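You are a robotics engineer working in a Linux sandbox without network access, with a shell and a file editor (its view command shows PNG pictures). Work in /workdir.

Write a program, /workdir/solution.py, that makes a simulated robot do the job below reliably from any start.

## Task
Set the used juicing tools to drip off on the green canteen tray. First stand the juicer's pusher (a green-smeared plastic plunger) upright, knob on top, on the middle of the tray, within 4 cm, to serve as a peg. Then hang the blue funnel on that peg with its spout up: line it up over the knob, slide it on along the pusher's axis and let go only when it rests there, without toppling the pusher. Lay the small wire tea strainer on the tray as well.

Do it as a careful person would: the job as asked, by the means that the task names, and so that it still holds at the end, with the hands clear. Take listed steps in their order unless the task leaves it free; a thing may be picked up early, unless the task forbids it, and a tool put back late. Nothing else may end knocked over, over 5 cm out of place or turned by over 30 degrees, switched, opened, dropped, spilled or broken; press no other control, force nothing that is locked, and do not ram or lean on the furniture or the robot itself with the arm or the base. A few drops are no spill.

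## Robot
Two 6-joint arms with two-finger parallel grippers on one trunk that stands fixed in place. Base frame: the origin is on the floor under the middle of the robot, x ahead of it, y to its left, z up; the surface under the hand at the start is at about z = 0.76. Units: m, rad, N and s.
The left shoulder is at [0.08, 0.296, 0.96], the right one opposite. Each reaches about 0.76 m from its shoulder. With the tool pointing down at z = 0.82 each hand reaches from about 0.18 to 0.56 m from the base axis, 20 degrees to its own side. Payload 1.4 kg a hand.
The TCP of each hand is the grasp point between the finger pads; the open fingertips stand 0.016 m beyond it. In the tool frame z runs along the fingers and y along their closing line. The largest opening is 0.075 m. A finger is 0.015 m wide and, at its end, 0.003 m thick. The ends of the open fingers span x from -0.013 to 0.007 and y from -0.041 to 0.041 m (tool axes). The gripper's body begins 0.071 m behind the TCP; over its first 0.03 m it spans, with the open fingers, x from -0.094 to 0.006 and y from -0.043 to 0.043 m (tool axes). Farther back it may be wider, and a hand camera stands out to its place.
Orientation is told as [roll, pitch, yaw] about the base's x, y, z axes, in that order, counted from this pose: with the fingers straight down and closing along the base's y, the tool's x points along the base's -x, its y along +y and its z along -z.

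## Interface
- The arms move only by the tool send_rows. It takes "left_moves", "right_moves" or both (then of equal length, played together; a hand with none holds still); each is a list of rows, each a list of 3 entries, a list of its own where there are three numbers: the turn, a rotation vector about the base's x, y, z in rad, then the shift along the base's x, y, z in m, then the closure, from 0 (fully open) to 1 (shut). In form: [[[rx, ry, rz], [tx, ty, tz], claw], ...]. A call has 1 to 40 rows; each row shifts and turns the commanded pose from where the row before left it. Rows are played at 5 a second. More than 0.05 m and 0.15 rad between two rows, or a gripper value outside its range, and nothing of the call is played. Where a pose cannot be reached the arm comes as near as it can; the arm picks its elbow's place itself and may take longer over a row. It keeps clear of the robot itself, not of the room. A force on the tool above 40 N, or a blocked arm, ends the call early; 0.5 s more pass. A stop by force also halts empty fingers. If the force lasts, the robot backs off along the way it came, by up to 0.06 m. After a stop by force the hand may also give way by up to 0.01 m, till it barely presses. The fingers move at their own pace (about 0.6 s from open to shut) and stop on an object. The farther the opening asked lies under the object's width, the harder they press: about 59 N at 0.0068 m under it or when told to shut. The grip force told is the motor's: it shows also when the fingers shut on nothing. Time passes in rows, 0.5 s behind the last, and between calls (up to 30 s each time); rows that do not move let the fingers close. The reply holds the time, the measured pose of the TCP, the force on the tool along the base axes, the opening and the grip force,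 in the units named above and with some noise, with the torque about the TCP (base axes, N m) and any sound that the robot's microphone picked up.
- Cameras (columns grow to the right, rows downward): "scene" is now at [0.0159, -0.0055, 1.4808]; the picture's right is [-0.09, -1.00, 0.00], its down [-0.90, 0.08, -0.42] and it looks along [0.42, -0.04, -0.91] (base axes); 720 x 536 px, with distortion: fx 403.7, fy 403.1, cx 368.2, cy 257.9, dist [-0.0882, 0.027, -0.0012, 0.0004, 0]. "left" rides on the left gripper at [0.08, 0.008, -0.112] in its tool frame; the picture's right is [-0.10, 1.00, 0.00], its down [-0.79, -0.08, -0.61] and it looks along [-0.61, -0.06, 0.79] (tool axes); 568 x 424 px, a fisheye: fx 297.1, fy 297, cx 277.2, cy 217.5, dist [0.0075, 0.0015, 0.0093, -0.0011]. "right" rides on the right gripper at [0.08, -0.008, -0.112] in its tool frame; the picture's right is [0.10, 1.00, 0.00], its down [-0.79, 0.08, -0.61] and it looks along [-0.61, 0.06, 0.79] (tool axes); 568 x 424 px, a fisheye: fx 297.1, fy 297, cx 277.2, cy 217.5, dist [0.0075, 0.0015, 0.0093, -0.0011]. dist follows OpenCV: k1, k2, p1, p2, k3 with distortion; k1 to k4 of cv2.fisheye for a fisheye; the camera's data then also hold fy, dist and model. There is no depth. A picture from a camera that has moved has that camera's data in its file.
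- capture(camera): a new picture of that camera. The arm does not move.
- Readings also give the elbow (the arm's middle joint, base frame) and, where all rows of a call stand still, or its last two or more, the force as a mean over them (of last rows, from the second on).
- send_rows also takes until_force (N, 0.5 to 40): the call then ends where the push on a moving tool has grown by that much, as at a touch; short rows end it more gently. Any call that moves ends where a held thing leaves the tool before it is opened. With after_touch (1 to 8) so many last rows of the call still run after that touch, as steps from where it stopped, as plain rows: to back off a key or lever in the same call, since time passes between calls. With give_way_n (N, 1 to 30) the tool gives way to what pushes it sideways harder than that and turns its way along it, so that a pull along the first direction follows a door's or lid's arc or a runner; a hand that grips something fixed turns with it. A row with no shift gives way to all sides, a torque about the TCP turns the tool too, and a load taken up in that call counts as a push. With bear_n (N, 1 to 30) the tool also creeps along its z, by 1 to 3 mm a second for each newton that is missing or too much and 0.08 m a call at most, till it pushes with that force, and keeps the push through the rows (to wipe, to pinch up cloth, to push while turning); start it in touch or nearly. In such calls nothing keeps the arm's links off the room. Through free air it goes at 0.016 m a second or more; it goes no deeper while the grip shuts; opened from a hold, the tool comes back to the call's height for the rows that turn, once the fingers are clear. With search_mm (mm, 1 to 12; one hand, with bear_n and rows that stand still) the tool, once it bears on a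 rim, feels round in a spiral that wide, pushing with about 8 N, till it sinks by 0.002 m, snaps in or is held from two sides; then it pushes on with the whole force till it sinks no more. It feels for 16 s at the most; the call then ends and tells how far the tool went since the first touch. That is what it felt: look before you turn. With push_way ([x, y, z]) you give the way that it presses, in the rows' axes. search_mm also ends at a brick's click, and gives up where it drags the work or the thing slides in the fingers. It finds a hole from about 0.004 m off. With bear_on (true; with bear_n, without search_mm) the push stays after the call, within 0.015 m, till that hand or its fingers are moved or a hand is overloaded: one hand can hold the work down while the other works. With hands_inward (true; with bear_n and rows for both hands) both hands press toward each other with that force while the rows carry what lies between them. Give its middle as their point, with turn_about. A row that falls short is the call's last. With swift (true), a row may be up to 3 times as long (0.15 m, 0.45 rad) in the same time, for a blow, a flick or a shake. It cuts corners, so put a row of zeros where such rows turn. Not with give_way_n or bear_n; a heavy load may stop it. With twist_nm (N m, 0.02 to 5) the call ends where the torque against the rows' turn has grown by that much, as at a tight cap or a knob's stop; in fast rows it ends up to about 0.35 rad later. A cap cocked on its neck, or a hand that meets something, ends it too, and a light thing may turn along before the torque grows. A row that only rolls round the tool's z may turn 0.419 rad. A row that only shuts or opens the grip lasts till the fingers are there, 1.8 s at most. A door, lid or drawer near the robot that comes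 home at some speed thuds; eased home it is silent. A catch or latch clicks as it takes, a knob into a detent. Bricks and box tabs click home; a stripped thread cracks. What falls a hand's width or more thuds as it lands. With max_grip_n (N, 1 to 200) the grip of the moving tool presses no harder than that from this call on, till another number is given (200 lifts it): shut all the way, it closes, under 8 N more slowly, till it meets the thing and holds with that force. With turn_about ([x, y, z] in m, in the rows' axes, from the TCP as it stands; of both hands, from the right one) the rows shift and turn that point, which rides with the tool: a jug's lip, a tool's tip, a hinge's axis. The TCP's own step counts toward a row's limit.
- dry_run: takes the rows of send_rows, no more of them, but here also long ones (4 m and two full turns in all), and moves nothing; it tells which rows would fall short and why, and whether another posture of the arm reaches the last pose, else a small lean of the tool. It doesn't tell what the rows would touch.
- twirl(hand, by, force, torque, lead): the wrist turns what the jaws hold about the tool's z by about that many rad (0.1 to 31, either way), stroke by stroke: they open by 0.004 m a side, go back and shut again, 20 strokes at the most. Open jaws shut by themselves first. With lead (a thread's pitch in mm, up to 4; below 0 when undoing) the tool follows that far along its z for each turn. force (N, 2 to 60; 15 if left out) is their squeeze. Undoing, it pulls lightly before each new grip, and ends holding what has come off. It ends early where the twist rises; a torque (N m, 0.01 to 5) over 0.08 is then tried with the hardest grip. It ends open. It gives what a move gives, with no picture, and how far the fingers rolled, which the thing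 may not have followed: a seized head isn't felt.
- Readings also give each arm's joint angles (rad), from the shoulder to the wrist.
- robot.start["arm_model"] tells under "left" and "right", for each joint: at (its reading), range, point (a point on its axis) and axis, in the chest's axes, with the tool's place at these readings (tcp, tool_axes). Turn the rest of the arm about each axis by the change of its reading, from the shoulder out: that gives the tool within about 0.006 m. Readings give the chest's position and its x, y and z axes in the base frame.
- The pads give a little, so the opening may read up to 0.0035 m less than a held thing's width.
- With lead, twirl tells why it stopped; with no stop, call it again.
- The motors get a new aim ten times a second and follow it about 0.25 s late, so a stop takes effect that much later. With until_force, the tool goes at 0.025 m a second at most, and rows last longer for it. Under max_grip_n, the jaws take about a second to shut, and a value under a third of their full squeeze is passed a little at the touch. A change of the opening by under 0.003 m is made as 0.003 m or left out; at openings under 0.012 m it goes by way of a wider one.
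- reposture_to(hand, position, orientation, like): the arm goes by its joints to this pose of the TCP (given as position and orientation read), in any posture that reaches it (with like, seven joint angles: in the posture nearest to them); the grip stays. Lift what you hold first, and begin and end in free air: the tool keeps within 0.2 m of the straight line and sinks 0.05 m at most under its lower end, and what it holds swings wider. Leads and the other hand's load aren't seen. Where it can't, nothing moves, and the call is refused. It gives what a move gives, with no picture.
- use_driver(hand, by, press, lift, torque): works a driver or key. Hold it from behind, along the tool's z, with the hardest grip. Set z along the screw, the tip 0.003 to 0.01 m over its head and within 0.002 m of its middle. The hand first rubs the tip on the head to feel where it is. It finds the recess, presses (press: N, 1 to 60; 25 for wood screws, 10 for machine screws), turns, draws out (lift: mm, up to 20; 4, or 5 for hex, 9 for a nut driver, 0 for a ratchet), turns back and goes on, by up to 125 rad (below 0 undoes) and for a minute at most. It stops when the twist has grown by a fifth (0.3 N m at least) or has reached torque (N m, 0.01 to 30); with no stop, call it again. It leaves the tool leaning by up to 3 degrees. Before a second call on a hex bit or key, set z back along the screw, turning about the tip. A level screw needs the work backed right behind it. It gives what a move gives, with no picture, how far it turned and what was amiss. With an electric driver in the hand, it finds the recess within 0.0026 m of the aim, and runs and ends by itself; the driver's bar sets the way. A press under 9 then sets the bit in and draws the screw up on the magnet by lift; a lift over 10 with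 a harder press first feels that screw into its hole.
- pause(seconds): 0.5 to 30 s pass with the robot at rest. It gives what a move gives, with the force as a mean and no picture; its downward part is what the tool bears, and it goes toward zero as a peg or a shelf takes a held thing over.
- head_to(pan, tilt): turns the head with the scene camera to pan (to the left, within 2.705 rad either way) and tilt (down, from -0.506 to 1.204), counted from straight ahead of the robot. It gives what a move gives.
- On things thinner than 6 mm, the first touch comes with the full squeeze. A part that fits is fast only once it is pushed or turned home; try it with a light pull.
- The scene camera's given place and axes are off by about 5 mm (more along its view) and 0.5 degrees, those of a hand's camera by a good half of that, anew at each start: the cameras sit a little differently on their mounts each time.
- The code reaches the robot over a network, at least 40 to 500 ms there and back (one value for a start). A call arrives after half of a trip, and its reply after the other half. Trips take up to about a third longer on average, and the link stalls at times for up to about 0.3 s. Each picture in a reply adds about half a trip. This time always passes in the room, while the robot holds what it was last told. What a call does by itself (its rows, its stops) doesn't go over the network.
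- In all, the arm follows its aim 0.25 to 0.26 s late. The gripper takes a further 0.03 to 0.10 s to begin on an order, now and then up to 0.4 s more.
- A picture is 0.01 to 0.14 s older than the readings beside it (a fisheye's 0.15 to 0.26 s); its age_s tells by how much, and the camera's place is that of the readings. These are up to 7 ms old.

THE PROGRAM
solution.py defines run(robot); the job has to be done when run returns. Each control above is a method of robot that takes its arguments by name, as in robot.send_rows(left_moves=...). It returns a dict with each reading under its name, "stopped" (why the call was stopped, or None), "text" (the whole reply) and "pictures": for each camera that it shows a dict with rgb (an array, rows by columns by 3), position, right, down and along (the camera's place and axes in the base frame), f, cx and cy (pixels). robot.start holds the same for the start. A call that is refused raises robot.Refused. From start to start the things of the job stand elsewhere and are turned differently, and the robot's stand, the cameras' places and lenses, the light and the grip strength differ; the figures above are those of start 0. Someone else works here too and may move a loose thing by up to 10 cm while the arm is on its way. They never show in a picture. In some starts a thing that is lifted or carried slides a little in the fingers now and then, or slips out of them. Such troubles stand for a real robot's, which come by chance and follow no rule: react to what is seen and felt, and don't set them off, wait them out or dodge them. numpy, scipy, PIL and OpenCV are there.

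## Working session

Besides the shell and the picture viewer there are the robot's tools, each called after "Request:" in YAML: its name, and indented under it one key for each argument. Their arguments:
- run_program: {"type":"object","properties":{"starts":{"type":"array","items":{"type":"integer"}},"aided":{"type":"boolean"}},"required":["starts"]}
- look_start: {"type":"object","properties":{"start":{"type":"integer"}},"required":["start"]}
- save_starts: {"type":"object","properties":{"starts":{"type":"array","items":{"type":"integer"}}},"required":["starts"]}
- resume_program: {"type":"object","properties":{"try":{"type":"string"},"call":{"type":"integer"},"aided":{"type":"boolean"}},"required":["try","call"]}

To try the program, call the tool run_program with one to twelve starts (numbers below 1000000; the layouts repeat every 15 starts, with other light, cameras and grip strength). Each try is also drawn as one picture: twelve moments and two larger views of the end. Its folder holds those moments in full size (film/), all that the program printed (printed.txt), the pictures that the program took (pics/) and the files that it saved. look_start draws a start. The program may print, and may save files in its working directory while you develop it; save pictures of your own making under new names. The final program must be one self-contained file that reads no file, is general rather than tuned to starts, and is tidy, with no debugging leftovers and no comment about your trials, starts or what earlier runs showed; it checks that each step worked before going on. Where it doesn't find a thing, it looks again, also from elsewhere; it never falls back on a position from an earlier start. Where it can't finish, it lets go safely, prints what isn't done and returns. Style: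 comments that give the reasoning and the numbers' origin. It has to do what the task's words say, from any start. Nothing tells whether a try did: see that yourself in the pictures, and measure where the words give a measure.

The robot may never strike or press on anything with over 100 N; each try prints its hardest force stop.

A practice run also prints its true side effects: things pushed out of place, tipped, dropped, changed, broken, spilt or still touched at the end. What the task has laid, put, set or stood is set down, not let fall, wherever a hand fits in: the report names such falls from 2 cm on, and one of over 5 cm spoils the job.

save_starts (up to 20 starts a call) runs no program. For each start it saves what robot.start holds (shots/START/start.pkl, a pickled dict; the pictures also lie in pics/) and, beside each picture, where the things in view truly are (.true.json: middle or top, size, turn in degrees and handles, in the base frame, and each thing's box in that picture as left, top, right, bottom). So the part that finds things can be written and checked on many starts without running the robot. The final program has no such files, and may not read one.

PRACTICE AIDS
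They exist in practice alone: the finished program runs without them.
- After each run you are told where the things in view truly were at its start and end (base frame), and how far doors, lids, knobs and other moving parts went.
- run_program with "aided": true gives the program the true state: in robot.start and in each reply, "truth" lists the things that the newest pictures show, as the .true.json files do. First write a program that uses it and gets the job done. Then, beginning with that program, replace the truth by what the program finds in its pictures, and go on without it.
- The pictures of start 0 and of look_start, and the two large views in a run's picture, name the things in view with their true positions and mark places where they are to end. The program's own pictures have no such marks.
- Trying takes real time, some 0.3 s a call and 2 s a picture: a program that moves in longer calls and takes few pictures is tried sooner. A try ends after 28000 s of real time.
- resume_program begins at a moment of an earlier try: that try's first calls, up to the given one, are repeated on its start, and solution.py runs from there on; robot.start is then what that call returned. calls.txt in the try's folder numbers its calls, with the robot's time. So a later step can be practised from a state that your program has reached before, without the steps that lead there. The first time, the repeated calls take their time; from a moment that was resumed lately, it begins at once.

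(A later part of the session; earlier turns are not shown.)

```bash
cd /workdir; cat src/c_seeing.py src/d_planning.py
```

```text
# ---------------------------------------------------------------------------------------------
# Seeing: the contours of the shapes are fitted to the edges in the pictures

class View:
    """One picture, with the camera's pose as far as it is known."""

    def __init__(self, picture):
        axes = np.array([picture["right"], picture["down"], picture["along"]], float).T
        self.pose = self.stated = frame(picture["position"], Rotation.from_matrix(axes).as_matrix())
        self.things = {}    # those that may hide one another
        self.likenesses = {}
        self.lens = np.array([[picture["f"], 0, picture["cx"]],
                              [0, picture["fy"], picture["cy"]], [0, 0, 1]], float)
        self.dist = np.array(picture["dist"], float)
        self.fisheye = picture["model"] == "fisheye"
        # Steel and robot are grey, so the nearly grey pixels give the camera's colour cast.
        rgb = picture["rgb"].astype(np.float32) / 255
        top, low = rgb.max(2), rgb.min(2)
        grey = rgb[(low > 0.75 * top) & (top > 0.15) & (top < 0.9)]
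        if len(grey):
            rgb = np.clip(rgb / np.median(grey / grey.mean(1, keepdims=True), axis=0), 0, 1)
        rgb = cv2.GaussianBlur(rgb, (0, 0), 0.6)
        self.hsv = cv2.cvtColor(rgb, cv2.COLOR_RGB2HSV)
        # Lightness counts less than colour: reflections change it most.
        self.lab = cv2.cvtColor(rgb, cv2.COLOR_RGB2Lab) * np.float32([0.6, 1, 1])
        self.usable = cv2.erode((top > 0).astype(np.uint8), np.ones((5, 5)), borderValue=0)

    @property
    def position(self):
        return self.pose[:3, 3]

    def colour(self, low_hue, high_hue, saturation):
        h, s, v = cv2.split(self.hsv)
        return np.float32((h > low_hue) & (h < high_hue) & (s > saturation) & (v > 0.12))

    def likeness_at(self, kind, points):
        """How much the picture looks like this kind of thing at the points, from 0 to 1."""
        if kind not in self.likenesses:
            self.likenesses[kind] = kind.likeness(self) * self.usable
        return read(self.likenesses[kind], self.project(np.array(points, ndmin=3)),
                    cv2.BORDER_CONSTANT)

    def project(self, points):
        x, y, z = np.moveaxis((points - self.position) @ self.pose[:3, :3], -1, 0)
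        k = self.dist
        if self.fisheye:
            radius = np.hypot(x, y) + 1e-12
            angle = np.arctan2(radius, z)
            scale = angle * np.polyval([*k[::-1], 1], np.minimum(angle, 1.4) ** 2) / radius
            u, v = x * scale, y * scale
        else:
            x, y = x / np.maximum(z, 1e-3), y / np.maximum(z, 1e-3)
            square = x * x + y * y
            scale = np.polyval([k[4], k[1], k[0], 1], np.minimum(square, 2))
            u = x * scale + 2 * k[2] * x * y + k[3] * (square + 2 * x * x)
            v = y * scale + 2 * k[3] * x * y + k[2] * (square + 2 * y * y)
        return np.stack([u, v], -1) * self.lens[[0, 1], [0, 1]] + self.lens[:2, 2]

    def rays(self, pixels):
        undistort = cv2.fisheye.undistortPoints if self.fisheye else cv2.undistortPoints
        flat = undistort(np.reshape(pixels, (-1, 1, 2)).astype(float), self.lens, self.dist)
        rays = np.c_[flat[:, 0], np.ones(len(flat))] @ self.pose[:3, :3].T
        return rays / norm(rays, axis=1)[:, None]

    def at_height(self, pixels, z):
        rays = self.rays(pixels)
        return self.position + rays * ((z - self.position[2]) / rays[:, 2:])

    def mask_fingers(self, fingers):
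        """Leave out what the fingers hide, with a margin of 4 pixels."""
        for edges in fingers.edges:
            corners = self.project(placed(fingers.pose, np.concatenate(edges)))
            hull = cv2.convexHull(corners.round().astype(np.int32))
            cv2.fillConvexPoly(self.usable, hull, 0)
            cv2.polylines(self.usable, [hull], True, 0, 8)

    def mask_balls(self, balls):
        """Leave out what these balls hide."""
        for ball in balls:
            way = ball[:3] - self.position
            if way @ self.pose[:3, 2] > 1.5 * ball[3]:
                across = np.linalg.svd(way[None])[2][1:]
                rim = self.project(ball[:3] + ring(ball[3], 0, 12)[:, :2] @ across)
                cv2.fillConvexPoly(self.usable, rim.round().astype(np.int32), 0)

    def outline(self, thing):
        """The thing's contour in view: points (own frame), pixels, outward normals (picture)."""
        metres_per_pixel = norm(thing.position - self.position) / self.lens[0, 0]
        eye = placed(inv(thing.pose), self.position)
        points, ways = thing.contour(eye, np.clip(2.5 * metres_per_pixel, 0.002, 0.004))
        pixels = self.project(placed(thing.pose, points))
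        ways = self.project(placed(thing.pose, points + 1e-4 * ways)) - pixels
        normals = np.c_[-ways[:, 1], ways[:, 0]] / (norm(ways, axis=1)[:, None] + 1e-12)
        seen = read(self.usable, pixels[None], cv2.BORDER_CONSTANT)[0] > 0
        for solid in self.things.values():
            if isinstance(solid, Turned) and solid is not thing:
                back = inv(solid.pose)
                seen &= ~solid.hides(placed(back @ thing.pose, points), placed(back, self.position))
        return points[seen], pixels[seen], normals[seen]

    def contrast(self, thing, pixels, normals):
        """How strongly the picture shows a contour of the thing across the normals there."""
        def fall(inner, outer):
            change = (read(self.lab, pixels + inner * normals)
                      - read(self.lab, pixels + outer * normals))
            return norm(change, axis=-1) if thing.tint is None else change @ thing.tint

        if thing.wire:      # a wire is brighter or darker than both its sides
            half = max(1.5, 1 + thing.wire * self.lens[0, 0] / norm(thing.position - self.position))
            return np.maximum(fall(0, -half) + fall(0, half) - fall(-half, half), 0) / 2
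        return np.maximum(fall(-0.6, 0.6), 0)

    def best_shift(self, thing, span):
        """The shift (pixels, up to span) that lays the contour best on the picture, and the
        match there: 0 for no edge at all, towards 1 for a sharp one all along."""
        _, pixels, normals = self.outline(thing)
        if len(pixels) == 0:
            return np.zeros(2), 0.0
        steps = 1.5 * np.arange(-(span // 1.5), span // 1.5 + 1)
        shifts, stride = grid(steps, steps), 1 + len(pixels) // 150
        moved, normals = pixels[::stride] + shifts[:, None], normals[::stride]
        # An edge that crosses the contour is no evidence for it.
        strength = np.maximum(self.contrast(thing, moved, normals)
                              - self.contrast(Thing, moved, normals[:, ::-1] * [1, -1]), 0)
        match = (strength / (strength + 2)).sum(1) / max(len(normals), 30)
        best = np.argmax(match * (1 - 0.15 * (norm(shifts, axis=1) / (span + 1)) ** 2))
        return shifts[best], match[best]

    def match(self, thing):
        return self.best_shift(thing, 0)[1]

    def find_edges(self, thing, reach):
        """For each contour point the best edge within reach (pixels), and a weight for it.

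        Over a long reach single points go astray, so the contour is first shifted as a whole.
        """
        points, pixels, normals = self.outline(thing)
        if len(points) == 0:
            return points, pixels, normals, np.zeros(0)
        belief = 1
        if reach > 8:
            shift, match = self.best_shift(thing, reach)
            pixels, reach, belief = pixels + shift, reach // 4 + 1, match > thing.least_match
        offsets = np.arange(-reach - 0.5, reach + 0.6, 0.5)
        across = pixels + offsets[:, None, None] * normals
        along = normals[:, ::-1] * [1, -1]
        strength = np.mean([self.contrast(thing, across + k * along, normals)
                            for k in (-1.5, 0, 1.5)], axis=0)
        before, here, after = strength[:-2], strength[1:-1], strength[2:]
        weight = belief * here / (here + 3) * ((here > before) & (here >= after))
        best = (weight * np.exp(-0.7 * (offsets[1:-1, None] / reach) ** 2)).argmax(0)
        pick = best, np.arange(len(points))
        summit = 0.25 * (before - after) / np.minimum(before - 2 * here + after, -1e-6)
        offset = offsets[best + 1] + np.clip(summit[pick], -0.25, 0.25)
        return points, pixels + offset[:, None] * normals, normals, weight[pick]


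def read(image, pixels, border=cv2.BORDER_REPLICATE):
    return cv2.remap(image, pixels.astype(np.float32), None, cv2.INTER_LINEAR, borderMode=border)


def slack(shift, height, tilt, spin):
    """How far a pose may be off: level, in height (m), in tilt and round the vertical (deg)."""
    return np.maximum([shift, shift, height, tilt * DEG, tilt * DEG, spin * DEG], 1e-5)


def resting(thing):
    """The slack of a thing that rests on a level top."""
    return slack(0.01, 0, 0, 0 if thing.round else 5)


def carried(thing):
    return slack(0.008, 0.008, 4, 0 if thing.round else 4)


def align(pairs, free, reaches=(7, 5, 3, 3, 2)):
    """Correct the poses of the views and things in free (each with its slack) by least squares,
    so that for every (view, thing) of pairs the contour lies on the edges."""
    column = {body: slice(6 * i, 6 * i + 6) for i, body in enumerate(free)}
    expected = {body: body.pose for body in free}
    stiffness = np.concatenate(list(free.values())) ** -2.0
    for reach in reaches:
        matches = [(view, thing, *view.find_edges(thing, reach)) for view, thing in pairs]
        for _ in range(3):
            normal = np.diag(stiffness)
            pull = stiffness * np.concatenate([step_between(b.pose, expected[b]) for b in free])
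            for view, thing, points, edges, normals, weight in matches:
                world = placed(thing.pose, points)
                probes = view.project(world + 1e-5 * np.eye(4, 3)[:, None])
                across = ((probes - edges) * normals).sum(2)
                miss, slope = across[3], (across[:3] - across[3]).T / 1e-5
                jacobian = np.zeros((len(points), len(pull)))
                for body, sign in ((thing, 1), (view, -1)):
                    if body in free:
                        moment = np.cross(world - body.position, slope)
                        jacobian[:, column[body]] = sign * np.c_[slope, moment]
                # Edges far from the contour belong to something else (Cauchy weights).
                trust = weight ** 2 / (1 + (3 * miss / reach) ** 2)
                normal += jacobian.T @ (jacobian * trust[:, None])
                pull -= jacobian.T @ (trust * miss)
            change = np.linalg.solve(normal, pull)
            for body in free:
                body.pose = stepped(body.pose, change[column[body]])


def slide_onto_edges(view, thing, span):
    """Shift the thing level to where its contour fits the picture best; returns the match."""
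    shift, match = view.best_shift(thing, span)
    middle = placed(thing.pose, thing.middle)
    thing.pose = shifted(thing.pose, view.at_height(view.project(middle) + shift, middle[2])[0]
                         - middle)
    return match


def largest_patch(mask):
    """The pixels of the largest connected patch of a mask, small gaps closed."""
    mask = cv2.morphologyEx(mask.astype(np.uint8), cv2.MORPH_OPEN, np.ones((3, 3)))
    mask = cv2.morphologyEx(mask, cv2.MORPH_CLOSE, np.ones((5, 5)))
    count, labels, stats, _ = cv2.connectedComponentsWithStats(mask)
    if count < 2:
        return np.zeros((0, 2))
    return np.argwhere(labels == 1 + stats[1:, cv2.CC_STAT_AREA].argmax())[:, ::-1]


def find_tray(view):
    pixels = largest_patch(Tray.likeness(view))
    if len(pixels) < 3000:      # the tray covers some 25000 pixels of the head camera's picture
        return None
    points = view.at_height(pixels, COUNTER_Z + 0.02)
    middle, sides, angle = cv2.minAreaRect(points[:, :2].astype(np.float32))
    heading = ((angle + 90 * (sides[0] > sides[1]) + 90) % 180 - 90) * DEG
    tray = Tray(frame([*middle, COUNTER_Z], turn(heading * UP)))
    align([(view, tray)], {tray: slack(0.05, 0, 0, 10)}, (30, 30, 15, 8, 8, 4, 3))
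    return tray if view.match(tray) > tray.sure_match else None


def candidates(views, kind, height, room):
    """The places within the arms' reach where the views show most of this kind of thing's look.

    Each picture is spread out on a level plane at the height of the thing's middle.  There the
    thing lies at the same place in all of them, while taller and lower things do not.
    """
    cell = 0.004
    xs, ys = np.arange(0.14, 0.86, cell), np.arange(-0.45, 0.6, cell)
    points = grid(xs, ys, [height]).reshape(len(xs), len(ys), 3)
    plan = sum(view.likeness_at(kind, points) for view in views)
    blob = (cv2.GaussianBlur(plan, (0, 0), 0.6 * kind.size / cell)
            - cv2.GaussianBlur(plan, (0, 0), 1.4 * kind.size / cell))
    peaks = (blob == cv2.dilate(blob, np.ones((9, 9)))) & (blob > 0.05)
    points = points[peaks][np.argsort(-blob[peaks])]
    return points[room.gaps_to_boxes(points) > 0][:5]


# ---------------------------------------------------------------------------------------------
# Planning: which poses the arm reaches, and how near it comes to other things

def hand_balls(opening):
    """The gripper as balls (x, y, z, radius) in the tool frame, after its given measures."""
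    balls = [(0.088, 0, -0.12, 0.026), (0.05, 0, -0.125, 0.016), (0.02, 0, -0.13, 0.016),  # camera
             (-0.044, 0, -0.125, 0.042), (-0.044, 0, -0.167, 0.042)]                    # motors
    for side in (1, -1):
        balls += [(x, side * 0.025, -0.092, 0.026) for x in (-0.07, -0.044, -0.018)]
        finger = [(-0.002, 0.002, 0.012, 0.004), (-0.008, 0.002, 0.003, 0.006),
                  (0.004, 0.002, 0.009, 0.005), (0.002, 0.003, -0.005, 0.007),
                  (-0.016, 0.003, -0.009, 0.007), (-0.001, 0.005, -0.022, 0.01),
                  (-0.025, 0.003, -0.024, 0.01), (-0.008, 0.009, -0.048, 0.017),
                  (-0.04, 0.006, -0.05, 0.017)]
        balls += [(x, side * (y + opening / 2), z, r) for x, y, z, r in finger]
    return np.array(balls)


class Arm:
    """Joint 1 turns an upright plane and joints 2 to 4 swing in it.  The axes of joints 5 and 6
    meet in the wrist, which lies in that plane too, so a pose gives the posture directly."""
    # With less reach to spare the elbow is nearly straight (under 0.43 rad).  Then the joints'
    # friction reads as a large force, and the arm no longer follows its aim.
    least_spare = 0.012

    def __init__(self, start, side):
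        model, chest = start["arm_model"][side], np.array(start["chest position"])
        real = [0, 1, 3, 4, 5, 6]       # the third of the seven joints is a dummy
        points, axis = np.array(model["point"])[real] + chest, np.array(model["axis"][6])
        tool = frame(model["tcp"] + chest, np.transpose(model["tool_axes"]))
        wrist = points[5] + axis * ((points[4] - points[5]) @ axis)
        self.base = np.r_[points[0, :2], points[1, 2]]
        self.lengths = norm(np.diff([self.base, *points[1:4], wrist], axis=0), axis=1)
        self.wrist = placed(inv(tool), wrist)
        ranges, at = np.array(model["range"])[real[1:]], np.array(model["at"])[real[1:]]
        self.half_ranges = np.diff(ranges)[:, 0] / 2
        self.centres = self.posture(tool[None])[1][0] + ranges.mean(1) - at
        self.centres[3:] = 0            # the wrist's joints turn equally far either way

    def posture(self, poses):
        """Shoulder, elbow, joint 4 and wrist; the angles of joints 2 to 6; the reach to spare."""
        offset, upper, fore, neck = self.lengths
        x, _, z, wrist = np.moveaxis(poses[:, :3] @ frame(self.wrist), -1, 0)
        out = (wrist - self.base) * [1, 1, 0]
        out /= norm(out, axis=1)[:, None]

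        def way(dip):
            return out * np.cos(dip)[:, None] - UP * np.sin(dip)[:, None]

        def dip_of(vector):
            return np.arctan2(-vector[:, 2], (vector * out).sum(1))

        shoulder, knuckle = self.base + offset * out, wrist - neck * way(dip_of(z))
        span = norm(knuckle - shoulder, axis=1)
        bend = np.arccos(np.clip((span ** 2 - upper ** 2 - fore ** 2) / (2 * upper * fore), -1, 1))
        dip = dip_of(knuckle - shoulder) - np.arctan2(fore * np.sin(bend),
                                                      upper + fore * np.cos(bend))
        swing = np.arcsin(np.clip(np.cross(out, z)[:, 2], -1, 1))
        roll = np.arccos(np.clip((x * way(dip_of(z) + np.pi / 2)).sum(1), -1, 1))
        return (np.stack([shoulder, shoulder + upper * way(dip), knuckle, wrist], 1),
                np.c_[dip, bend, dip_of(z) - dip - bend, swing, roll], upper + fore - span)

    def within_reach(self, poses):
        """The poses, drawn in towards the shoulder where they would stretch the elbow."""
        joints, _, spare = self.posture(poses)
        inward = joints[:, 0] - joints[:, 2]
        shifts = inward * (np.maximum(self.least_spare - spare, 0) / norm(inward, axis=1))[:, None]
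        return [shifted(pose, shift) for pose, shift in zip(poses, shifts)]

    def links(self, poses):
        """The links as balls, and the leeway to the arm's limits, scaled to compare with gaps:
        0.05 m of reach or 0.3 rad of a joint is as good as a gap of 0.03 m."""
        joints, angles, spare = self.posture(poses)
        free = (self.half_ranges - np.abs(angles - self.centres)).min(1)
        shares = np.array([0.25, 0.5, 0.75, 1])[:, None, None]
        centres = joints[:, None, :-1] + shares * np.diff(joints, axis=1)[:, None]
        centres = centres.reshape(len(poses), -1, 3)
        radii = np.full((*centres.shape[:2], 1), 0.045)     # the links are under 0.09 m thick
        return np.dstack([centres, radii]), np.minimum(0.6 * (spare - self.least_spare), 0.1 * free)


class Room:
    """What has to be kept clear of: upright boxes (two corners each) and the things' surfaces."""

    def __init__(self, boxes, things):
        self.boxes = np.array(boxes)
        self.tree = cKDTree(np.concatenate([thing.cloud() for thing in things]))

    def gaps_to_boxes(self, points):
        points = points[..., None, :]
        outside = np.maximum(self.boxes[:, 0] - points, points - self.boxes[:, 1])
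        return norm(np.maximum(outside, 0), axis=-1).min(-1)

    def gaps(self, balls):
        """For each ball the gap to the nearest obstacle but the counter."""
        to_things = self.tree.query(balls[..., :3], distance_upper_bound=0.12)[0]
        return np.minimum(self.gaps_to_boxes(balls[..., :3]), to_things) - balls[..., 3]


def find_route(start, goal, passable, carrying):
    """The cheapest way start - via - via - goal whose legs are all passable, or None.

    Rising costs much while a thing is carried: the lower it is, the less it can fall.
    """
    def cost(a, b):
        step = step_between(a, b)
        return norm(step[:3]) + 0.1 * norm(step[3:]) + 20 * carrying * norm(step[:2]) * max(
            a[2, 3] + b[2, 3] - 2 * min(start[2, 3], goal[2, 3]), 0) / 2

    def vias(end):
        level = np.cross(end[:3, 2] - 0.1 * end[:3, 0], UP)
        poses = [stepped(end, np.r_[shift, lean * level / norm(level)]) for lean in (0, 20 * DEG)
                 for shift in grid([0, -0.05, -0.11], [0, 0.05, -0.05], [0, 0.03, 0.07, 0.12, 0.17])]
        return [pose for pose in poses if passable(end, pose)]

    if passable(start, goal) and not carrying:
        return [goal]
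    firsts, lasts = vias(start), vias(goal)
    routes = sorted(([a, b] for a in firsts for b in lasts),
                    key=lambda r: cost(start, r[0]) + cost(*r) + cost(r[1], goal))
    return next((route + [goal] for route in routes if passable(*route)), None)
```

```bash
cd /workdir; cat src/e_hand.py src/f_scene.py
```

```text
# ---------------------------------------------------------------------------------------------
# The hands

class Hand:
    """One arm with its gripper and camera.

    The true pose is some millimetres and degrees off the reading.  That error is measured with
    the hand's camera and holds for poses nearby.  The reading in turn trails the aim, so the aim
    is corrected till the reading is right.
    """

    def __init__(self, robot, side):
        self.robot, self.side, self.arm = robot, side, Arm(robot.start, side)
        self.note(robot.start)
        self.aim, self.claw = self.reading, 0.0
        self.error = np.eye(4)
        camera = View(robot.start["pictures"][side]).stated
        self.mount = self.stated_mount = inv(self.reading) @ camera
        self.load = None    # what it holds
        self.grip = None    # the tool's pose in the frame of what it holds

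    @property
    def pose(self):
        return self.reading @ self.error

    @property
    def holds(self):
        return self.load is not None and self.opening > self.load.grip_width / 2

    def note(self, reply):
        axes = Rotation.from_euler("xyz", reply[self.side + "_orientation"]).as_matrix()
        self.reading = frame(reply[self.side + "_position"], axes @ tool_axes(0, 0))
        self.opening = reply[self.side + "_grip_width"]

    def send(self, aims):
        """One row to each aim, then two at rest, so that a picture taken next is not stale."""
        aims = self.arm.within_reach(np.array([*aims, aims[-1], aims[-1]]))
        while aims:
            batch, aims = aims[:40], aims[40:]
            steps = map(step_between, [self.aim, *batch], batch)
            rows = [[step[3:].tolist(), step[:3].tolist(), self.claw] for step in steps]
            try:
                reply = self.robot.send_rows(**{self.side + "_moves": rows})
            except self.robot.Refused as refusal:
                raise Setback(f"a move of the {self.side} arm was refused: {refusal}") from None
            self.note(reply)
            self.aim = self.reading if reply["stopped"] else batch[-1]
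            if self.load:
                self.load.pose = self.pose @ inv(self.grip)
            if reply["stopped"]:
                raise Setback(f"the {self.side} arm was stopped: {reply['stopped']}")

    def go(self, route):
        """Through the poses of the route at 0.125 m/s, aiming high by what a load makes it sag."""
        aims, sag = [self.aim], 0.006 * UP * bool(self.load)
        for pose in route:
            aims += line_between(aims[-1], shifted(pose @ inv(self.error), sag), 0.025)
        self.send(aims[1:])

    def nudge(self, shift, rotation=(0, 0, 0)):
        """Move the aim at 0.05 m/s; the lead that it has on the tool stays."""
        self.send(line_between(self.aim, stepped(self.aim, np.r_[shift, rotation]), 0.01))

    def settle(self, pose, within):
        """Close in on the pose.  Friction holds the joints back, so it takes a few steps."""
        for _ in range(6):
            miss = step_between(self.pose, pose)
            if max(norm(miss[:3]), 0.1 * norm(miss[3:])) < within:
                return
            self.nudge(miss[:3], miss[3:])
            lead = step_between(self.reading, self.aim)[:3]
            if norm(lead) > 0.04:       # friction and weight account for 0.03 m at full reach
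                self.nudge(-lead)
                raise Setback(f"something holds the {self.side} hand back")

    def lower(self, drop, doubt):
        """Lower the load till it rests, which should be after drop, give or take doubt (m).

        The force reading is too rough for things this light.  But once the load rests, the tool
        stays behind its aim by 2 mm more with every step of 2 mm.  The joints also stick and
        slip by some 3 mm, so a touch that comes too early has to show twice as clearly.
        """
        expected, lags = self.pose[2, 3] - drop, []
        self.nudge(-max(drop - doubt, 0) * UP)
        for _ in range(15 + round(doubt / 0.001)):
            lags.append(self.reading[2, 3] - self.aim[2, 3])
            steps = 3 if self.pose[2, 3] < expected + 0.007 else 6
            if len(lags) > steps and lags[-1] > max(lags[:-steps]) + 0.0015 * steps:
                dbg('lowered', round(1000 * (self.pose[2, 3] - expected), 1), 'after', len(lags))
                self.nudge(0.001 * steps * UP)      # take the push off; the load stays down
                return True
            self.nudge(-0.002 * UP)
        return False

    def set_opening(self, opening):
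        self.claw = float(np.clip(1 - opening / FULL_OPENING, 0, 1))
        self.send([self.aim])

    def withdraw(self):
        """Up and back along the fingers, which takes them off a knob, a spout or a handle."""
        self.nudge(0.05 * UP - 0.04 * self.pose[:3, 2] * [1, 1, 0])

    def balls(self, poses, opening, carried=np.zeros((0, 4))):
        """Arm, gripper and the balls carried (tool frame) at the poses, and the arm's leeway."""
        poses = np.asarray(poses)
        links, leeway = self.arm.links(poses @ inv(self.error))
        own = np.r_[hand_balls(opening), carried]
        centres = own[:, :3] @ np.swapaxes(poses[:, :3, :3], 1, 2) + poses[:, None, :3, 3]
        own = np.dstack([centres, np.broadcast_to(own[:, 3], centres.shape[:2])])
        return np.concatenate([links, own], 1), leeway

    def body(self):
        return self.balls([self.pose], self.opening)[0][0]

    def clearance(self, poses, opening, room):
        """For each pose the least of the gaps and of the arm's leeway.  The counter's height is
        known well, so 5 mm over it are as good as 30 mm from anything else."""
        balls, leeway = self.balls(poses, opening)
        over_counter = (balls[..., 2] - balls[..., 3]).min(1) - COUNTER_Z
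        return np.min([room.gaps(balls).min(1), leeway, 6 * over_counter], axis=0)

    def view(self):
        view = View(self.robot.capture(camera=self.side)["pictures"][self.side])
        self.reading = view.stated @ inv(self.stated_mount)
        view.pose = self.pose @ self.mount
        return view

    def mask_gripper(self, view):
        view.mask_fingers(Fingers(self.pose, self.opening))
        body = placed(self.pose, grid([-0.09, 0.008], [-0.055, 0, 0.055], [-0.06, -0.1]))
        cv2.fillConvexPoly(view.usable, cv2.convexHull(view.project(body).astype(np.int32)), 0)

    def calibrate(self):
        """The camera sits some 2 mm off its stated place; the fingers in its picture tell how."""
        view = self.view()
        fingers = Fingers(self.pose, self.opening)
        align([(view, fingers)], {view: slack(0.002, 0.002, 0.3, 0.3)}, (8, 8, 5, 3, 2))
        self.mount = inv(self.pose) @ view.pose

    def adopt(self, view):
        """Take over what a fit has found out about the camera's pose and that of the load."""
        self.error = inv(self.reading) @ view.pose @ inv(self.mount)
        if self.load:
            self.grip = inv(self.load.pose) @ self.pose


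# ---------------------------------------------------------------------------------------------
# What is known about the counter

class Scene:
    """The things and the obstacles, in the frame that the head camera sets."""

    def __init__(self, robot, hands):
        self.robot, self.hands = robot, hands
        self.head_error = np.eye(4)
        self.things = {}    # by kind
        self.boxes = []

    def other(self, hand):
        return self.hands[hand is self.hands[0]]

    def view(self, owner=None):
        """A new picture from a hand's camera or else the head's, with the robot masked out."""
        if owner:
            view = owner.view()
        else:
            view = View(self.robot.capture(camera="scene")["pictures"]["scene"])
            view.pose = view.stated @ self.head_error
        return self.prepare(view, owner)

    def prepare(self, view, owner):
        for hand in self.hands:
            if hand is owner:
                hand.mask_gripper(view)
            else:
                view.mask_balls(hand.body() * [1, 1, 1, 1.15])
        view.things = self.things
        return view

    def room(self, hand, *without):
        """What the hand has to keep clear of, the other arm included."""
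        other = self.other(hand).body()
        boxes = np.stack([other[:, :3] - other[:, 3:], other[:, :3] + other[:, 3:]], 1)
        return Room([*self.boxes, *boxes], [t for t in self.things.values() if t not in without])

    def fence_off(self, head, tray):
        """Mark what the arms keep out of.  The job needs nothing behind the tray, where the cups
        stand, or right of it, where the sealer is.  The juicer is told by its green lid."""
        x, y = tray.position[:2]
        self.boxes = [[(x + 0.195, -1, 0), (2, y + 0.2, 1.15)],
                      [(x - 0.14, -1, 0), (2, y - 0.24, 1.18)],
                      [(0, 0.56, 0), (2, 2, 2)],                # the partition on the left
                      [(-1, -1, 0), (0.14, 1, 0.86)]]           # the robot's own stand
        lid = largest_patch(Pusher.likeness(head))
        if len(lid):    # the lid's skirt is 0.15 m up; the body is 0.02 m wider, 0.24 m tall
            x, y = head.at_height(lid, COUNTER_Z + 0.15)[:, :2].min(0) - 0.02
            self.boxes.append([(x, y, 0), (x + 0.32, y + 0.22, COUNTER_Z + 0.24)])
            dbg('lid', (np.r_[x, y] + 0.02 - tray.position[:2]).round(3), len(lid))

    def survey(self, kinds):
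        """Look for these kinds of things with all three cameras; returns those not found."""
        head, *lookouts = views = [self.view(owner) for owner in (None, *self.hands)]
        tray = self.things.get(Tray)
        if tray is None or head.best_shift(tray, 5)[1] < tray.sure_match:
            tray = find_tray(head)
            if tray is None:
                return kinds
            self.things[Tray] = tray
        if not self.boxes:
            self.fence_off(head, tray)
        # The tray's rim, which all cameras see, tells where each of them truly is.
        free = {view: slack(0.01, 0.01, 3, 3) for view in lookouts}
        align([(view, tray) for view in lookouts], free, (45, 45, 20, 8, 8, 4))
        free |= {head: slack(0.005, 0.008, 0.5, 0.5), tray: slack(0.02, 0, 0, 5)}
        align([(view, tray) for view in views], free, (5, 3))
        missing = [kind for kind in kinds if not self.find(kind, views)]
        seen = [self.things[kind] for kind in kinds if kind not in missing]
        free |= {thing: resting(thing) for thing in seen}
        align([(view, thing) for view in views for thing in (tray, *seen)], free, (12, 6, 4, 3, 2))
        self.head_error = inv(head.stated) @ head.pose
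        for hand, view in zip(self.hands, lookouts):
            hand.adopt(view)
        record('survey', views, self.things.values(), self.hands)
        return missing

    def find(self, kind, views):
        """Confirm the thing where it was last, or else search the counter for it."""
        def weigh(thing):
            align([(view, thing) for view in views], {thing: resting(thing)}, (10, 5, 3, 2))
            dbg('evidence', kind.name, thing.position.round(3), round(tilt_of(thing.pose) / DEG), round(thing.evidence(views), 2))
            return thing.evidence(views)

        def best_guess(point, rests):
            guesses = [(view, kind(shifted(rest, [*point[:2], COUNTER_Z])))
                       for view in views for rest in rests]
            matches = [slide_onto_edges(view, guess, 12) for view, guess in guesses]
            return guesses[np.argmax(matches)][1]

        thing, funnel = self.things.get(kind), self.things.get(Funnel)
        if kind is Pusher and funnel and funnel.hangs:      # which hides most of it
            thing = Pusher(frame([*funnel.position[:2], COUNTER_Z + Tray.floor]))
            weigh(thing)
        elif thing is None or weigh(thing) < 0.75:          # chance has only one try here
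            self.things.pop(kind, None)
            room = Room(self.boxes, self.things.values())
            guesses = [best_guess(point, rests) for rests in kind.rests() for point in
                       candidates(views, kind, COUNTER_Z + placed(rests[0], kind.middle)[2], room)]
            evidence = [weigh(guess) for guess in guesses]
            if max(evidence, default=0) < 1:
                return False
            thing = guesses[np.argmax(evidence)]
        self.things[kind] = thing
        return True

    def watch(self, hand, thing):
        """Measure the hand against the thing that it is about to take; False if that is gone."""
        view = self.view(hand)
        free = {view: slack(0.005, 0.005, 1.5, 1.5), thing: resting(thing)}
        align([(view, thing), (view, self.things[Tray])], free, (36, 12, 6, 4, 3, 2))
        record('watch ' + thing.name, [view], self.things.values(), self.hands)
        dbg('match', round(view.match(thing), 2))
        if view.match(thing) < thing.sure_match:
            return False
        hand.adopt(view)
        return True

    def find_in_hand(self, hand, view):
        """Fit the load in the picture of the hand's camera.  It may have slid in the fingers,
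        and a pinch lets it swing about the closing line most easily."""
        load, fits = hand.load, []
        if not hand.holds:
            raise Setback(f"the {load.name} has slipped out of the fingers")
        for swing in np.array([0, 15, -15, 30, -30, 45, -45]) * DEG:
            load.pose = hand.pose @ frame(axes=turn([0, swing, 0])) @ inv(hand.grip)
            align([(view, load)], {load: carried(load)}, (36, 12, 6, 4, 3, 2))
            fits.append((view.match(load), load.pose))
            if fits[-1][0] > load.sure_match:
                break
        match, load.pose = max(fits, key=lambda fit: fit[0])
        dbg('in hand', round(match, 2), len(fits), 'width', hand.opening, 'slid', (1000 * step_between(hand.grip, inv(load.pose) @ hand.pose)).round(0))
        if match < 0.75 * load.sure_match:      # from so near, small faults of the shape show
            load.pose = hand.pose @ inv(hand.grip)
            raise Setback(f"the {load.name} does not sit in the fingers as it should")
        hand.adopt(view)

    def follow(self, hand, base):
        """Measure the load in the hand, and both against the tray and what it is to rest on."""
        load, tray, other = hand.load, self.things[Tray], self.other(hand)
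        own, head, witness = views = [self.view(owner) for owner in (hand, None, other)]
        self.find_in_hand(hand, own)
        free = {own: slack(0.008, 0.008, 1.5, 1.5), witness: slack(0.004, 0.004, 1, 1),
                load: carried(load)}
        # A wide search would go astray on wire seen from afar, and on the half hidden peg.
        align([(view, thing) for view in views for thing in (tray, load)
               if view is own or not thing.wire], free, (30, 18, 8))
        things = {load: carried(load), tray: slack(0.005, 0, 0, 1), base: slack(0.002, 0, 0, 1)}
        align([(view, thing) for view in views for thing in things], free | things, (5, 3, 2))
        hand.adopt(own)
        other.adopt(witness)
        record('follow ' + load.name, views, self.things.values(), self.hands)
        if max(view.match(base) for view in views) < 0.3:       # more than chance edges give
            raise Setback(f"the {base.name} is not where it was")
```

```bash
cd /workdir; cat src/g_job.py; cat dev/build.py dev/logfoot.py
```

```text
# ---------------------------------------------------------------------------------------------
# The job

def lookout(x, y, z, heading, lean):
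    return frame([x, y, z], tool_axes(heading * DEG, lean * DEG))


# Where to look from: the head's pan and tilt, the left hand, the right hand.  The hands are well
# above the juicer and to the sides of the head's view.  What glare, a finger or the picture's
# edge hides from one set shows from the next.
LOOKOUTS = [((0.1, 1.0), lookout(0.25, 0.35, 1.07, -25, 20), lookout(0.24, -0.24, 1.07, 25, 28)),
            ((-0.1, 1.1), lookout(0.22, 0.33, 1.02, -5, 5), lookout(0.25, -0.25, 1.06, 0, 15)),
            ((0.4, 1.1), lookout(0.24, 0.22, 1.06, 10, 15), lookout(0.27, -0.12, 1.07, 40, 17))]
LIFT = 0.042    # takes a thing over the tray's rim (0.022 m) with the arm's error to spare
TRIES = 5       # for each step


def approach(thing, grip, share):
    """The tool's pose on the way in to a grip, with a share of the way still to go.  At first all
    of the hand is above the thing, so it does no harm if that has been moved."""
    pose = thing.pose @ grip
    rise = thing.cloud()[:, 2].max() + 0.055 - pose[2, 3]
    return shifted(pose, share * (rise * UP - 0.055 * pose[:3, 2] * [1, 1, 0]))


class Job:
    def __init__(self, robot):
        self.robot = robot
        self.hands = [Hand(robot, side) for side in ("left", "right")]
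        self.scene = Scene(robot, self.hands)
        self.things = self.scene.things
        self.steps = {self.stand_pusher: "stand the pusher on the middle of the tray",
                      self.hang_funnel: "hang the funnel on the pusher",
                      self.lay_strainer: "lay the strainer on the tray"}

    # -- Moving and looking

    def rise(self):
        """The hands start in free air and hide the counter: straight up first, then aside."""
        for hand, goal in zip(self.hands, LOOKOUTS[0][1:]):
            ups = [lookout(*hand.pose[:2, 3], 1.05, 0, lean) for lean in range(10, 70, 5)]
            leeway = hand.balls(ups, FULL_OPENING)[1]
            hand.go([ups[np.argmax(np.minimum(leeway, 0.01))], goal])
            hand.calibrate()

    def travel(self, hand, goal):
        """Take the hand to the goal, 0.03 m clear of everything or as clear as at either end."""
        load, room = hand.load, self.scene.room(hand, hand.load)
        points = placed(inv(hand.grip), load.skin[::3]) if load else np.zeros((0, 3))

        def gaps(poses):
            balls, leeway = hand.balls(poses, hand.opening, np.c_[points, np.zeros(len(points))])
            over_counter = balls[..., 2] - balls[..., 3] - COUNTER_Z
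            return np.c_[np.minimum(room.gaps(balls), over_counter), leeway + 0.025]

        def passable(a, b):
            return (gaps(line_between(a, b, 0.012)) >= needed).all()

        needed = np.minimum(gaps([hand.pose, goal]).min(0) - 0.003, 0.03)
        route = find_route(hand.pose, goal, passable, carrying=bool(load))
        if route is None:
            raise Setback(f"the {hand.side} hand has no free way")
        dbg('route', [p[:3, 3].round(3).tolist() for p in route], needed.min().round(3))
        hand.go(route)

    def look_around(self, first):
        """Survey the counter from one set of lookouts after another till everything is found."""
        missing = [Funnel, Pusher, Strainer]
        for (pan, tilt), *goals in LOOKOUTS[first:] + LOOKOUTS[:first]:
            self.robot.head_to(pan=pan, tilt=tilt)
            for hand, goal in zip(self.hands, goals):
                # Until the tray is found, the obstacles are unknown and only the head moves.
                if self.things and norm(hand.pose[:3, 3] - goal[:3, 3]) > 0.03:
                    with suppress(Setback):     # then it looks from where it has got to
                        self.travel(hand, goal)
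                        hand.set_opening(FULL_OPENING)
            missing = self.scene.survey(missing)
            if not missing:
                return
        print("Not found:", ", ".join(kind.name for kind in missing))

    # -- Planning

    def best_place(self, hand, thing, grip, base, places, rise):
        """Of the places (poses on the base), the one that leaves the hand most room: that room,
        and the place.  Among equals it is the one that takes the least turning."""
        room = self.scene.room(hand, thing, base if isinstance(base, Pusher) else None)
        poses = base.pose @ np.array(places) @ grip
        clear = np.min([hand.clearance(frame(up * UP) @ poses, thing.opening, room)
                        for up in (0, rise)], axis=0)
        turning = Rotation.from_matrix(poses[:, :3, :3] @ (thing.pose @ grip)[:3, :3].T)
        best = np.argmax(np.minimum(clear, 0.03) + 0.05 * np.minimum(clear, 0.06)
                         - 0.001 * turning.magnitude())
        return clear[best], places[best]

    def choose(self, thing, base, places, rise):
        """The hand and the grip that leave most room, in taking the thing and in putting it down.

        Room beyond 0.03 m counts little.  Then a steep grip is preferred, and the left hand, which
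        leaves the head's view of the tray free.
        """
        plans, grips = [], thing.grips()
        for hand in self.hands:
            room = self.scene.room(hand, thing)
            taking = np.min([hand.clearance([approach(thing, grip, share) for grip in grips],
                                            thing.opening, room) for share in (0, 1)], axis=0)
            for grip, take in zip(grips, taking):
                put = self.best_place(hand, thing, grip, base, places, rise)[0] if take > 0 else 0
                if put > 0:
                    worth = (min(take, put, 0.03) + 0.05 * (min(take, 0.06) + min(put, 0.06))
                             - 0.008 * grip[2, 2] + 0.004 * (hand.side == "left"))
                    plans.append((worth, hand, grip, take, put))
        if not plans:
            raise Setback(f"neither hand can move the {thing.name}")
        _, hand, grip, take, put = max(plans, key=lambda plan: plan[0])
        dbg('plan', hand.side, round(take, 3), round(put, 3), 'lean', round(np.arccos(-grip[2, 2]) / DEG), 'head', round(np.arctan2(*-(thing.pose @ grip)[:2, 1] * [1, -1]) / DEG))
        return hand, grip

    # -- Handling

    def pick(self, hand, thing, grip):
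        """Close in on the thing, with a new look before each part of the way, and grip it."""
        self.travel(hand, approach(thing, grip, 1))
        hand.set_opening(thing.opening)
        for share in (0.6, 0.25, 0, 0):
            if not self.scene.watch(hand, thing):
                del self.things[type(thing)]
                raise Setback(f"the {thing.name} is not where it was")
            hand.settle(approach(thing, grip, share), 0.005 if share else 0.0015)
        hand.set_opening(0)
        dbg('width', hand.opening)
        if abs(hand.opening - thing.grip_width) > 0.006:
            raise Setback(f"the fingers have missed the {thing.name}")
        hand.load, hand.grip = thing, inv(thing.pose) @ hand.pose

    def descend(self, hand, base, place, heights):
        """Bring the load straight down on its place, lining it up anew at each of the heights,
        till touch and sight agree that it rests there."""
        load = hand.load
        for height in heights:
            self.scene.follow(hand, base)
            hand.settle(shifted(base.pose @ place, height * UP) @ hand.grip,
                        0.003 if height > heights[-1] else 0.0015)
        touched = hand.lower(load.position[2] - (base.pose @ place)[2, 3], 0.006)
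        self.scene.follow(hand, base)
        goal = base.pose @ place
        miss = step_between(goal, load.pose)
        dbg('rests', touched, (miss * [1e3, 1e3, 1e3, 57, 57, 57]).round(1))
        # The pusher rights itself from twice this tilt, and the cone centres the funnel.
        if not touched or norm(miss[:3]) > 0.015 or norm(miss[3:5]) > 8 * DEG:
            raise Setback(f"the {load.name} does not come to rest in its place")
        load.pose = shifted(goal, miss[:3] * [1, 1, 0])

    def put(self, hand, base, places, heights):
        """Carry the load over the best of the places and let it down there."""
        load = hand.load
        clear, place = self.best_place(hand, load, hand.grip, base, places, heights[0])
        dbg('place', round(clear, 3), step_between(np.eye(4), place).round(3))
        if clear < -0.01:
            raise Setback(f"the {load.name} has turned too far in the fingers")
        above = shifted(base.pose @ place, heights[0] * UP)
        self.travel(hand, above @ hand.grip)
        for last_try in (False, False, True):
            try:
                return self.descend(hand, base, place, heights)
            except Setback as setback:     # straight up again: any other way would drag the peg along
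                dbg('again', setback)
                hand.settle(shifted(hand.pose, (above[2, 3] - load.position[2]) * UP), 0.005)
                if last_try or not hand.holds:
                    raise

    def put_back(self, hand, origin):
        """Set the load down where it was taken, or failing that on whatever is below it."""
        with suppress(Setback):
            self.travel(hand, shifted(origin, LIFT * UP) @ hand.grip)
        with suppress(Setback):
            drop = hand.load.cloud()[:, 2].min() - COUNTER_Z
            hand.lower(drop, doubt=drop)

    def move(self, thing, base, places, heights):
        """Move the thing to one of the places on the base.  The hand ends empty, come what may."""
        hand, grip = self.choose(thing, base, places, heights[0])
        try:
            self.pick(hand, thing, grip)
            origin = thing.pose
            hand.settle(shifted(hand.pose, LIFT * UP), 0.005)
            self.scene.find_in_hand(hand, self.scene.view(hand))
            self.put(hand, base, places, heights)
        except Setback:
            if hand.load:
                hand.set_opening(0)         # for a fresh reading of what is between the fingers
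                if hand.holds:
                    self.put_back(hand, origin)
                else:
                    del self.things[type(thing)]
            raise
        finally:
            hand.load = None
            hand.set_opening(thing.opening)
            hand.withdraw()

    # -- The steps

    def stand_pusher(self):
        self.move(self.things[Pusher], self.things[Tray], spun(frame(Tray.floor * UP), 10),
                  (0.035, 0.018))

    def hang_funnel(self):
        # At the first height the rim is 0.03 m above the knob; at the next the knob is in the cone.
        self.move(self.things[Funnel], self.things[Pusher], spun(frame(Funnel.seat * UP), 10),
                  (0.09, 0.045, 0.018))

    def lay_strainer(self):
        """Anywhere on the tray's flat floor, clear of the funnel and its tab (radius 0.076 m)."""
        strainer, tray = self.things[Strainer], self.things[Tray]
        spots = grid(np.arange(-6, 7) * 0.015, np.arange(-10, 11) * 0.015, [Tray.floor])
        places = np.array([shifted(pose, spot) for pose in spun(np.eye(4), 15) for spot in spots])
        points = np.array([placed(place, strainer.skin)[:, :2] for place in places])
        fits = ((np.abs(points) < Tray.half_floor - 0.008).all((1, 2))
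                & (norm(points, axis=2).min(1) > 0.085))
        self.move(strainer, tray, places[fits], (0.035, 0.018))

    def open_steps(self):
        """The steps not seen to be done, in order, each with whether it can be done now."""
        tray, pusher, funnel, strainer = map(self.things.get, (Tray, Pusher, Funnel, Strainer))
        hangs = bool(pusher and funnel and funnel.hangs)
        # 0.04 m are allowed; 0.01 m of that is kept for what hanging the funnel may add.
        stands = (pusher and pusher.round
                  and norm((pusher.position - tray.position)[:2]) < (0.04 if hangs else 0.03))
        lies = strainer and tray.margin(strainer.cloud()) > -0.015
        steps = [(self.stand_pusher, stands, pusher and not hangs),
                 (self.hang_funnel, hangs, funnel and stands), (self.lay_strainer, lies, strainer)]
        return {step: bool(possible) for step, done, possible in steps if not done}

    def do(self):
        tries, first = dict.fromkeys(self.steps, 0), 0
        self.rise()
        while True:
            self.look_around(first)
            step = next((step for step, possible in self.open_steps().items()
                         if possible and tries[step] < TRIES), None)
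            if step is None:
                return
            tries[step] += 1
            try:
                step()
                first = 0
            except Setback as setback:
                print(f"Could not {self.steps[step]} yet: {setback}")
                # The same lookouts might repeat a wrong finding, so repeated setbacks change them.
                first = (tries[step] - 1) % len(LOOKOUTS)


def run(robot):
    job = Job(robot)
    try:
        job.do()
    except (Setback, robot.Refused) as trouble:
        print("Giving up:", trouble)
    left = [job.steps[step] for step in job.open_steps()]
    print("Not done: " + "; ".join(left) if left else "Done: all three tools are on the tray.")
import sys,glob
parts=sorted(glob.glob('src/[a-z]_*.py'))
s=''.join(open(p).read() for p in parts)
if len(sys.argv)>1:
    for f in sys.argv[1:]: s+='\n\n'+open(f).read()
open('solution.py','w').write(s); print(len(s.splitlines()),'lines')
# ---- practice logging
import pickle as _pk, traceback as _tb
_LOG=[]; _EV=[]
def _pack(rep):
    r=dict(rep)
    if r.get('pictures'):
        r['pictures']={k:dict(v,rgb=cv2.imencode('.png',v['rgb'],[cv2.IMWRITE_PNG_COMPRESSION,1])[1]) for k,v in r['pictures'].items()}
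    return r
class _Spy:
    def __init__(s,robot):
        s._r=robot; s.start=robot.start; s.Refused=robot.Refused; _LOG.append(('start',{},_pack(robot.start)))
    def __getattr__(s,n):
        f=getattr(s._r,n)
        def g(**kw):
            rep=f(**kw); _LOG.append((n,kw,_pack(rep))); return rep
        return g
_print=print
def print(*a):
    _print(f'[{len(_LOG)-1}]',*a)
def dbg(*a):
    _EV.append((len(_LOG)-1,' '.join(str(x) for x in a)))
_FITS=[]
_vinit=View.__init__
def _vi(self,picture):
    _vinit(self,picture); self.call=len(_LOG)-1
View.__init__=_vi
def record(tag,views,things,hands=()):
    _FITS.append(dict(tag=tag,call=len(_LOG)-1,things={t.name:t.pose.copy() for t in things},
        hands={h.side:(h.pose,h.reading,h.aim) for h in hands},
        views=[dict(call=v.call,pose=v.pose.copy(),out={t.name:v.outline(t)[1].astype(np.float32) for t in things},
                    sup={t.name:round(v.support(t),2) for t in things}) for v in views]))
_run=run
def run(robot):
    try: _run(_Spy(robot))
    except Exception: _print(_tb.format_exc()[-1500:])
    finally:
        _pk.dump(dict(log=_LOG,ev=_EV,fits=_FITS),open('log.pkl','wb'))

def _support(self, thing):
    """The share of the contour in view that lies on an edge."""
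    points, edges, normals, weight = self.find_edges(thing, 3)
    miss = ((self.project(placed(thing.pose, points)) - edges) * normals).sum(1)
    return np.sum((np.abs(miss) < 1.1) & (weight > 0.25)) / max(len(points), 40)
View.support=_support
```

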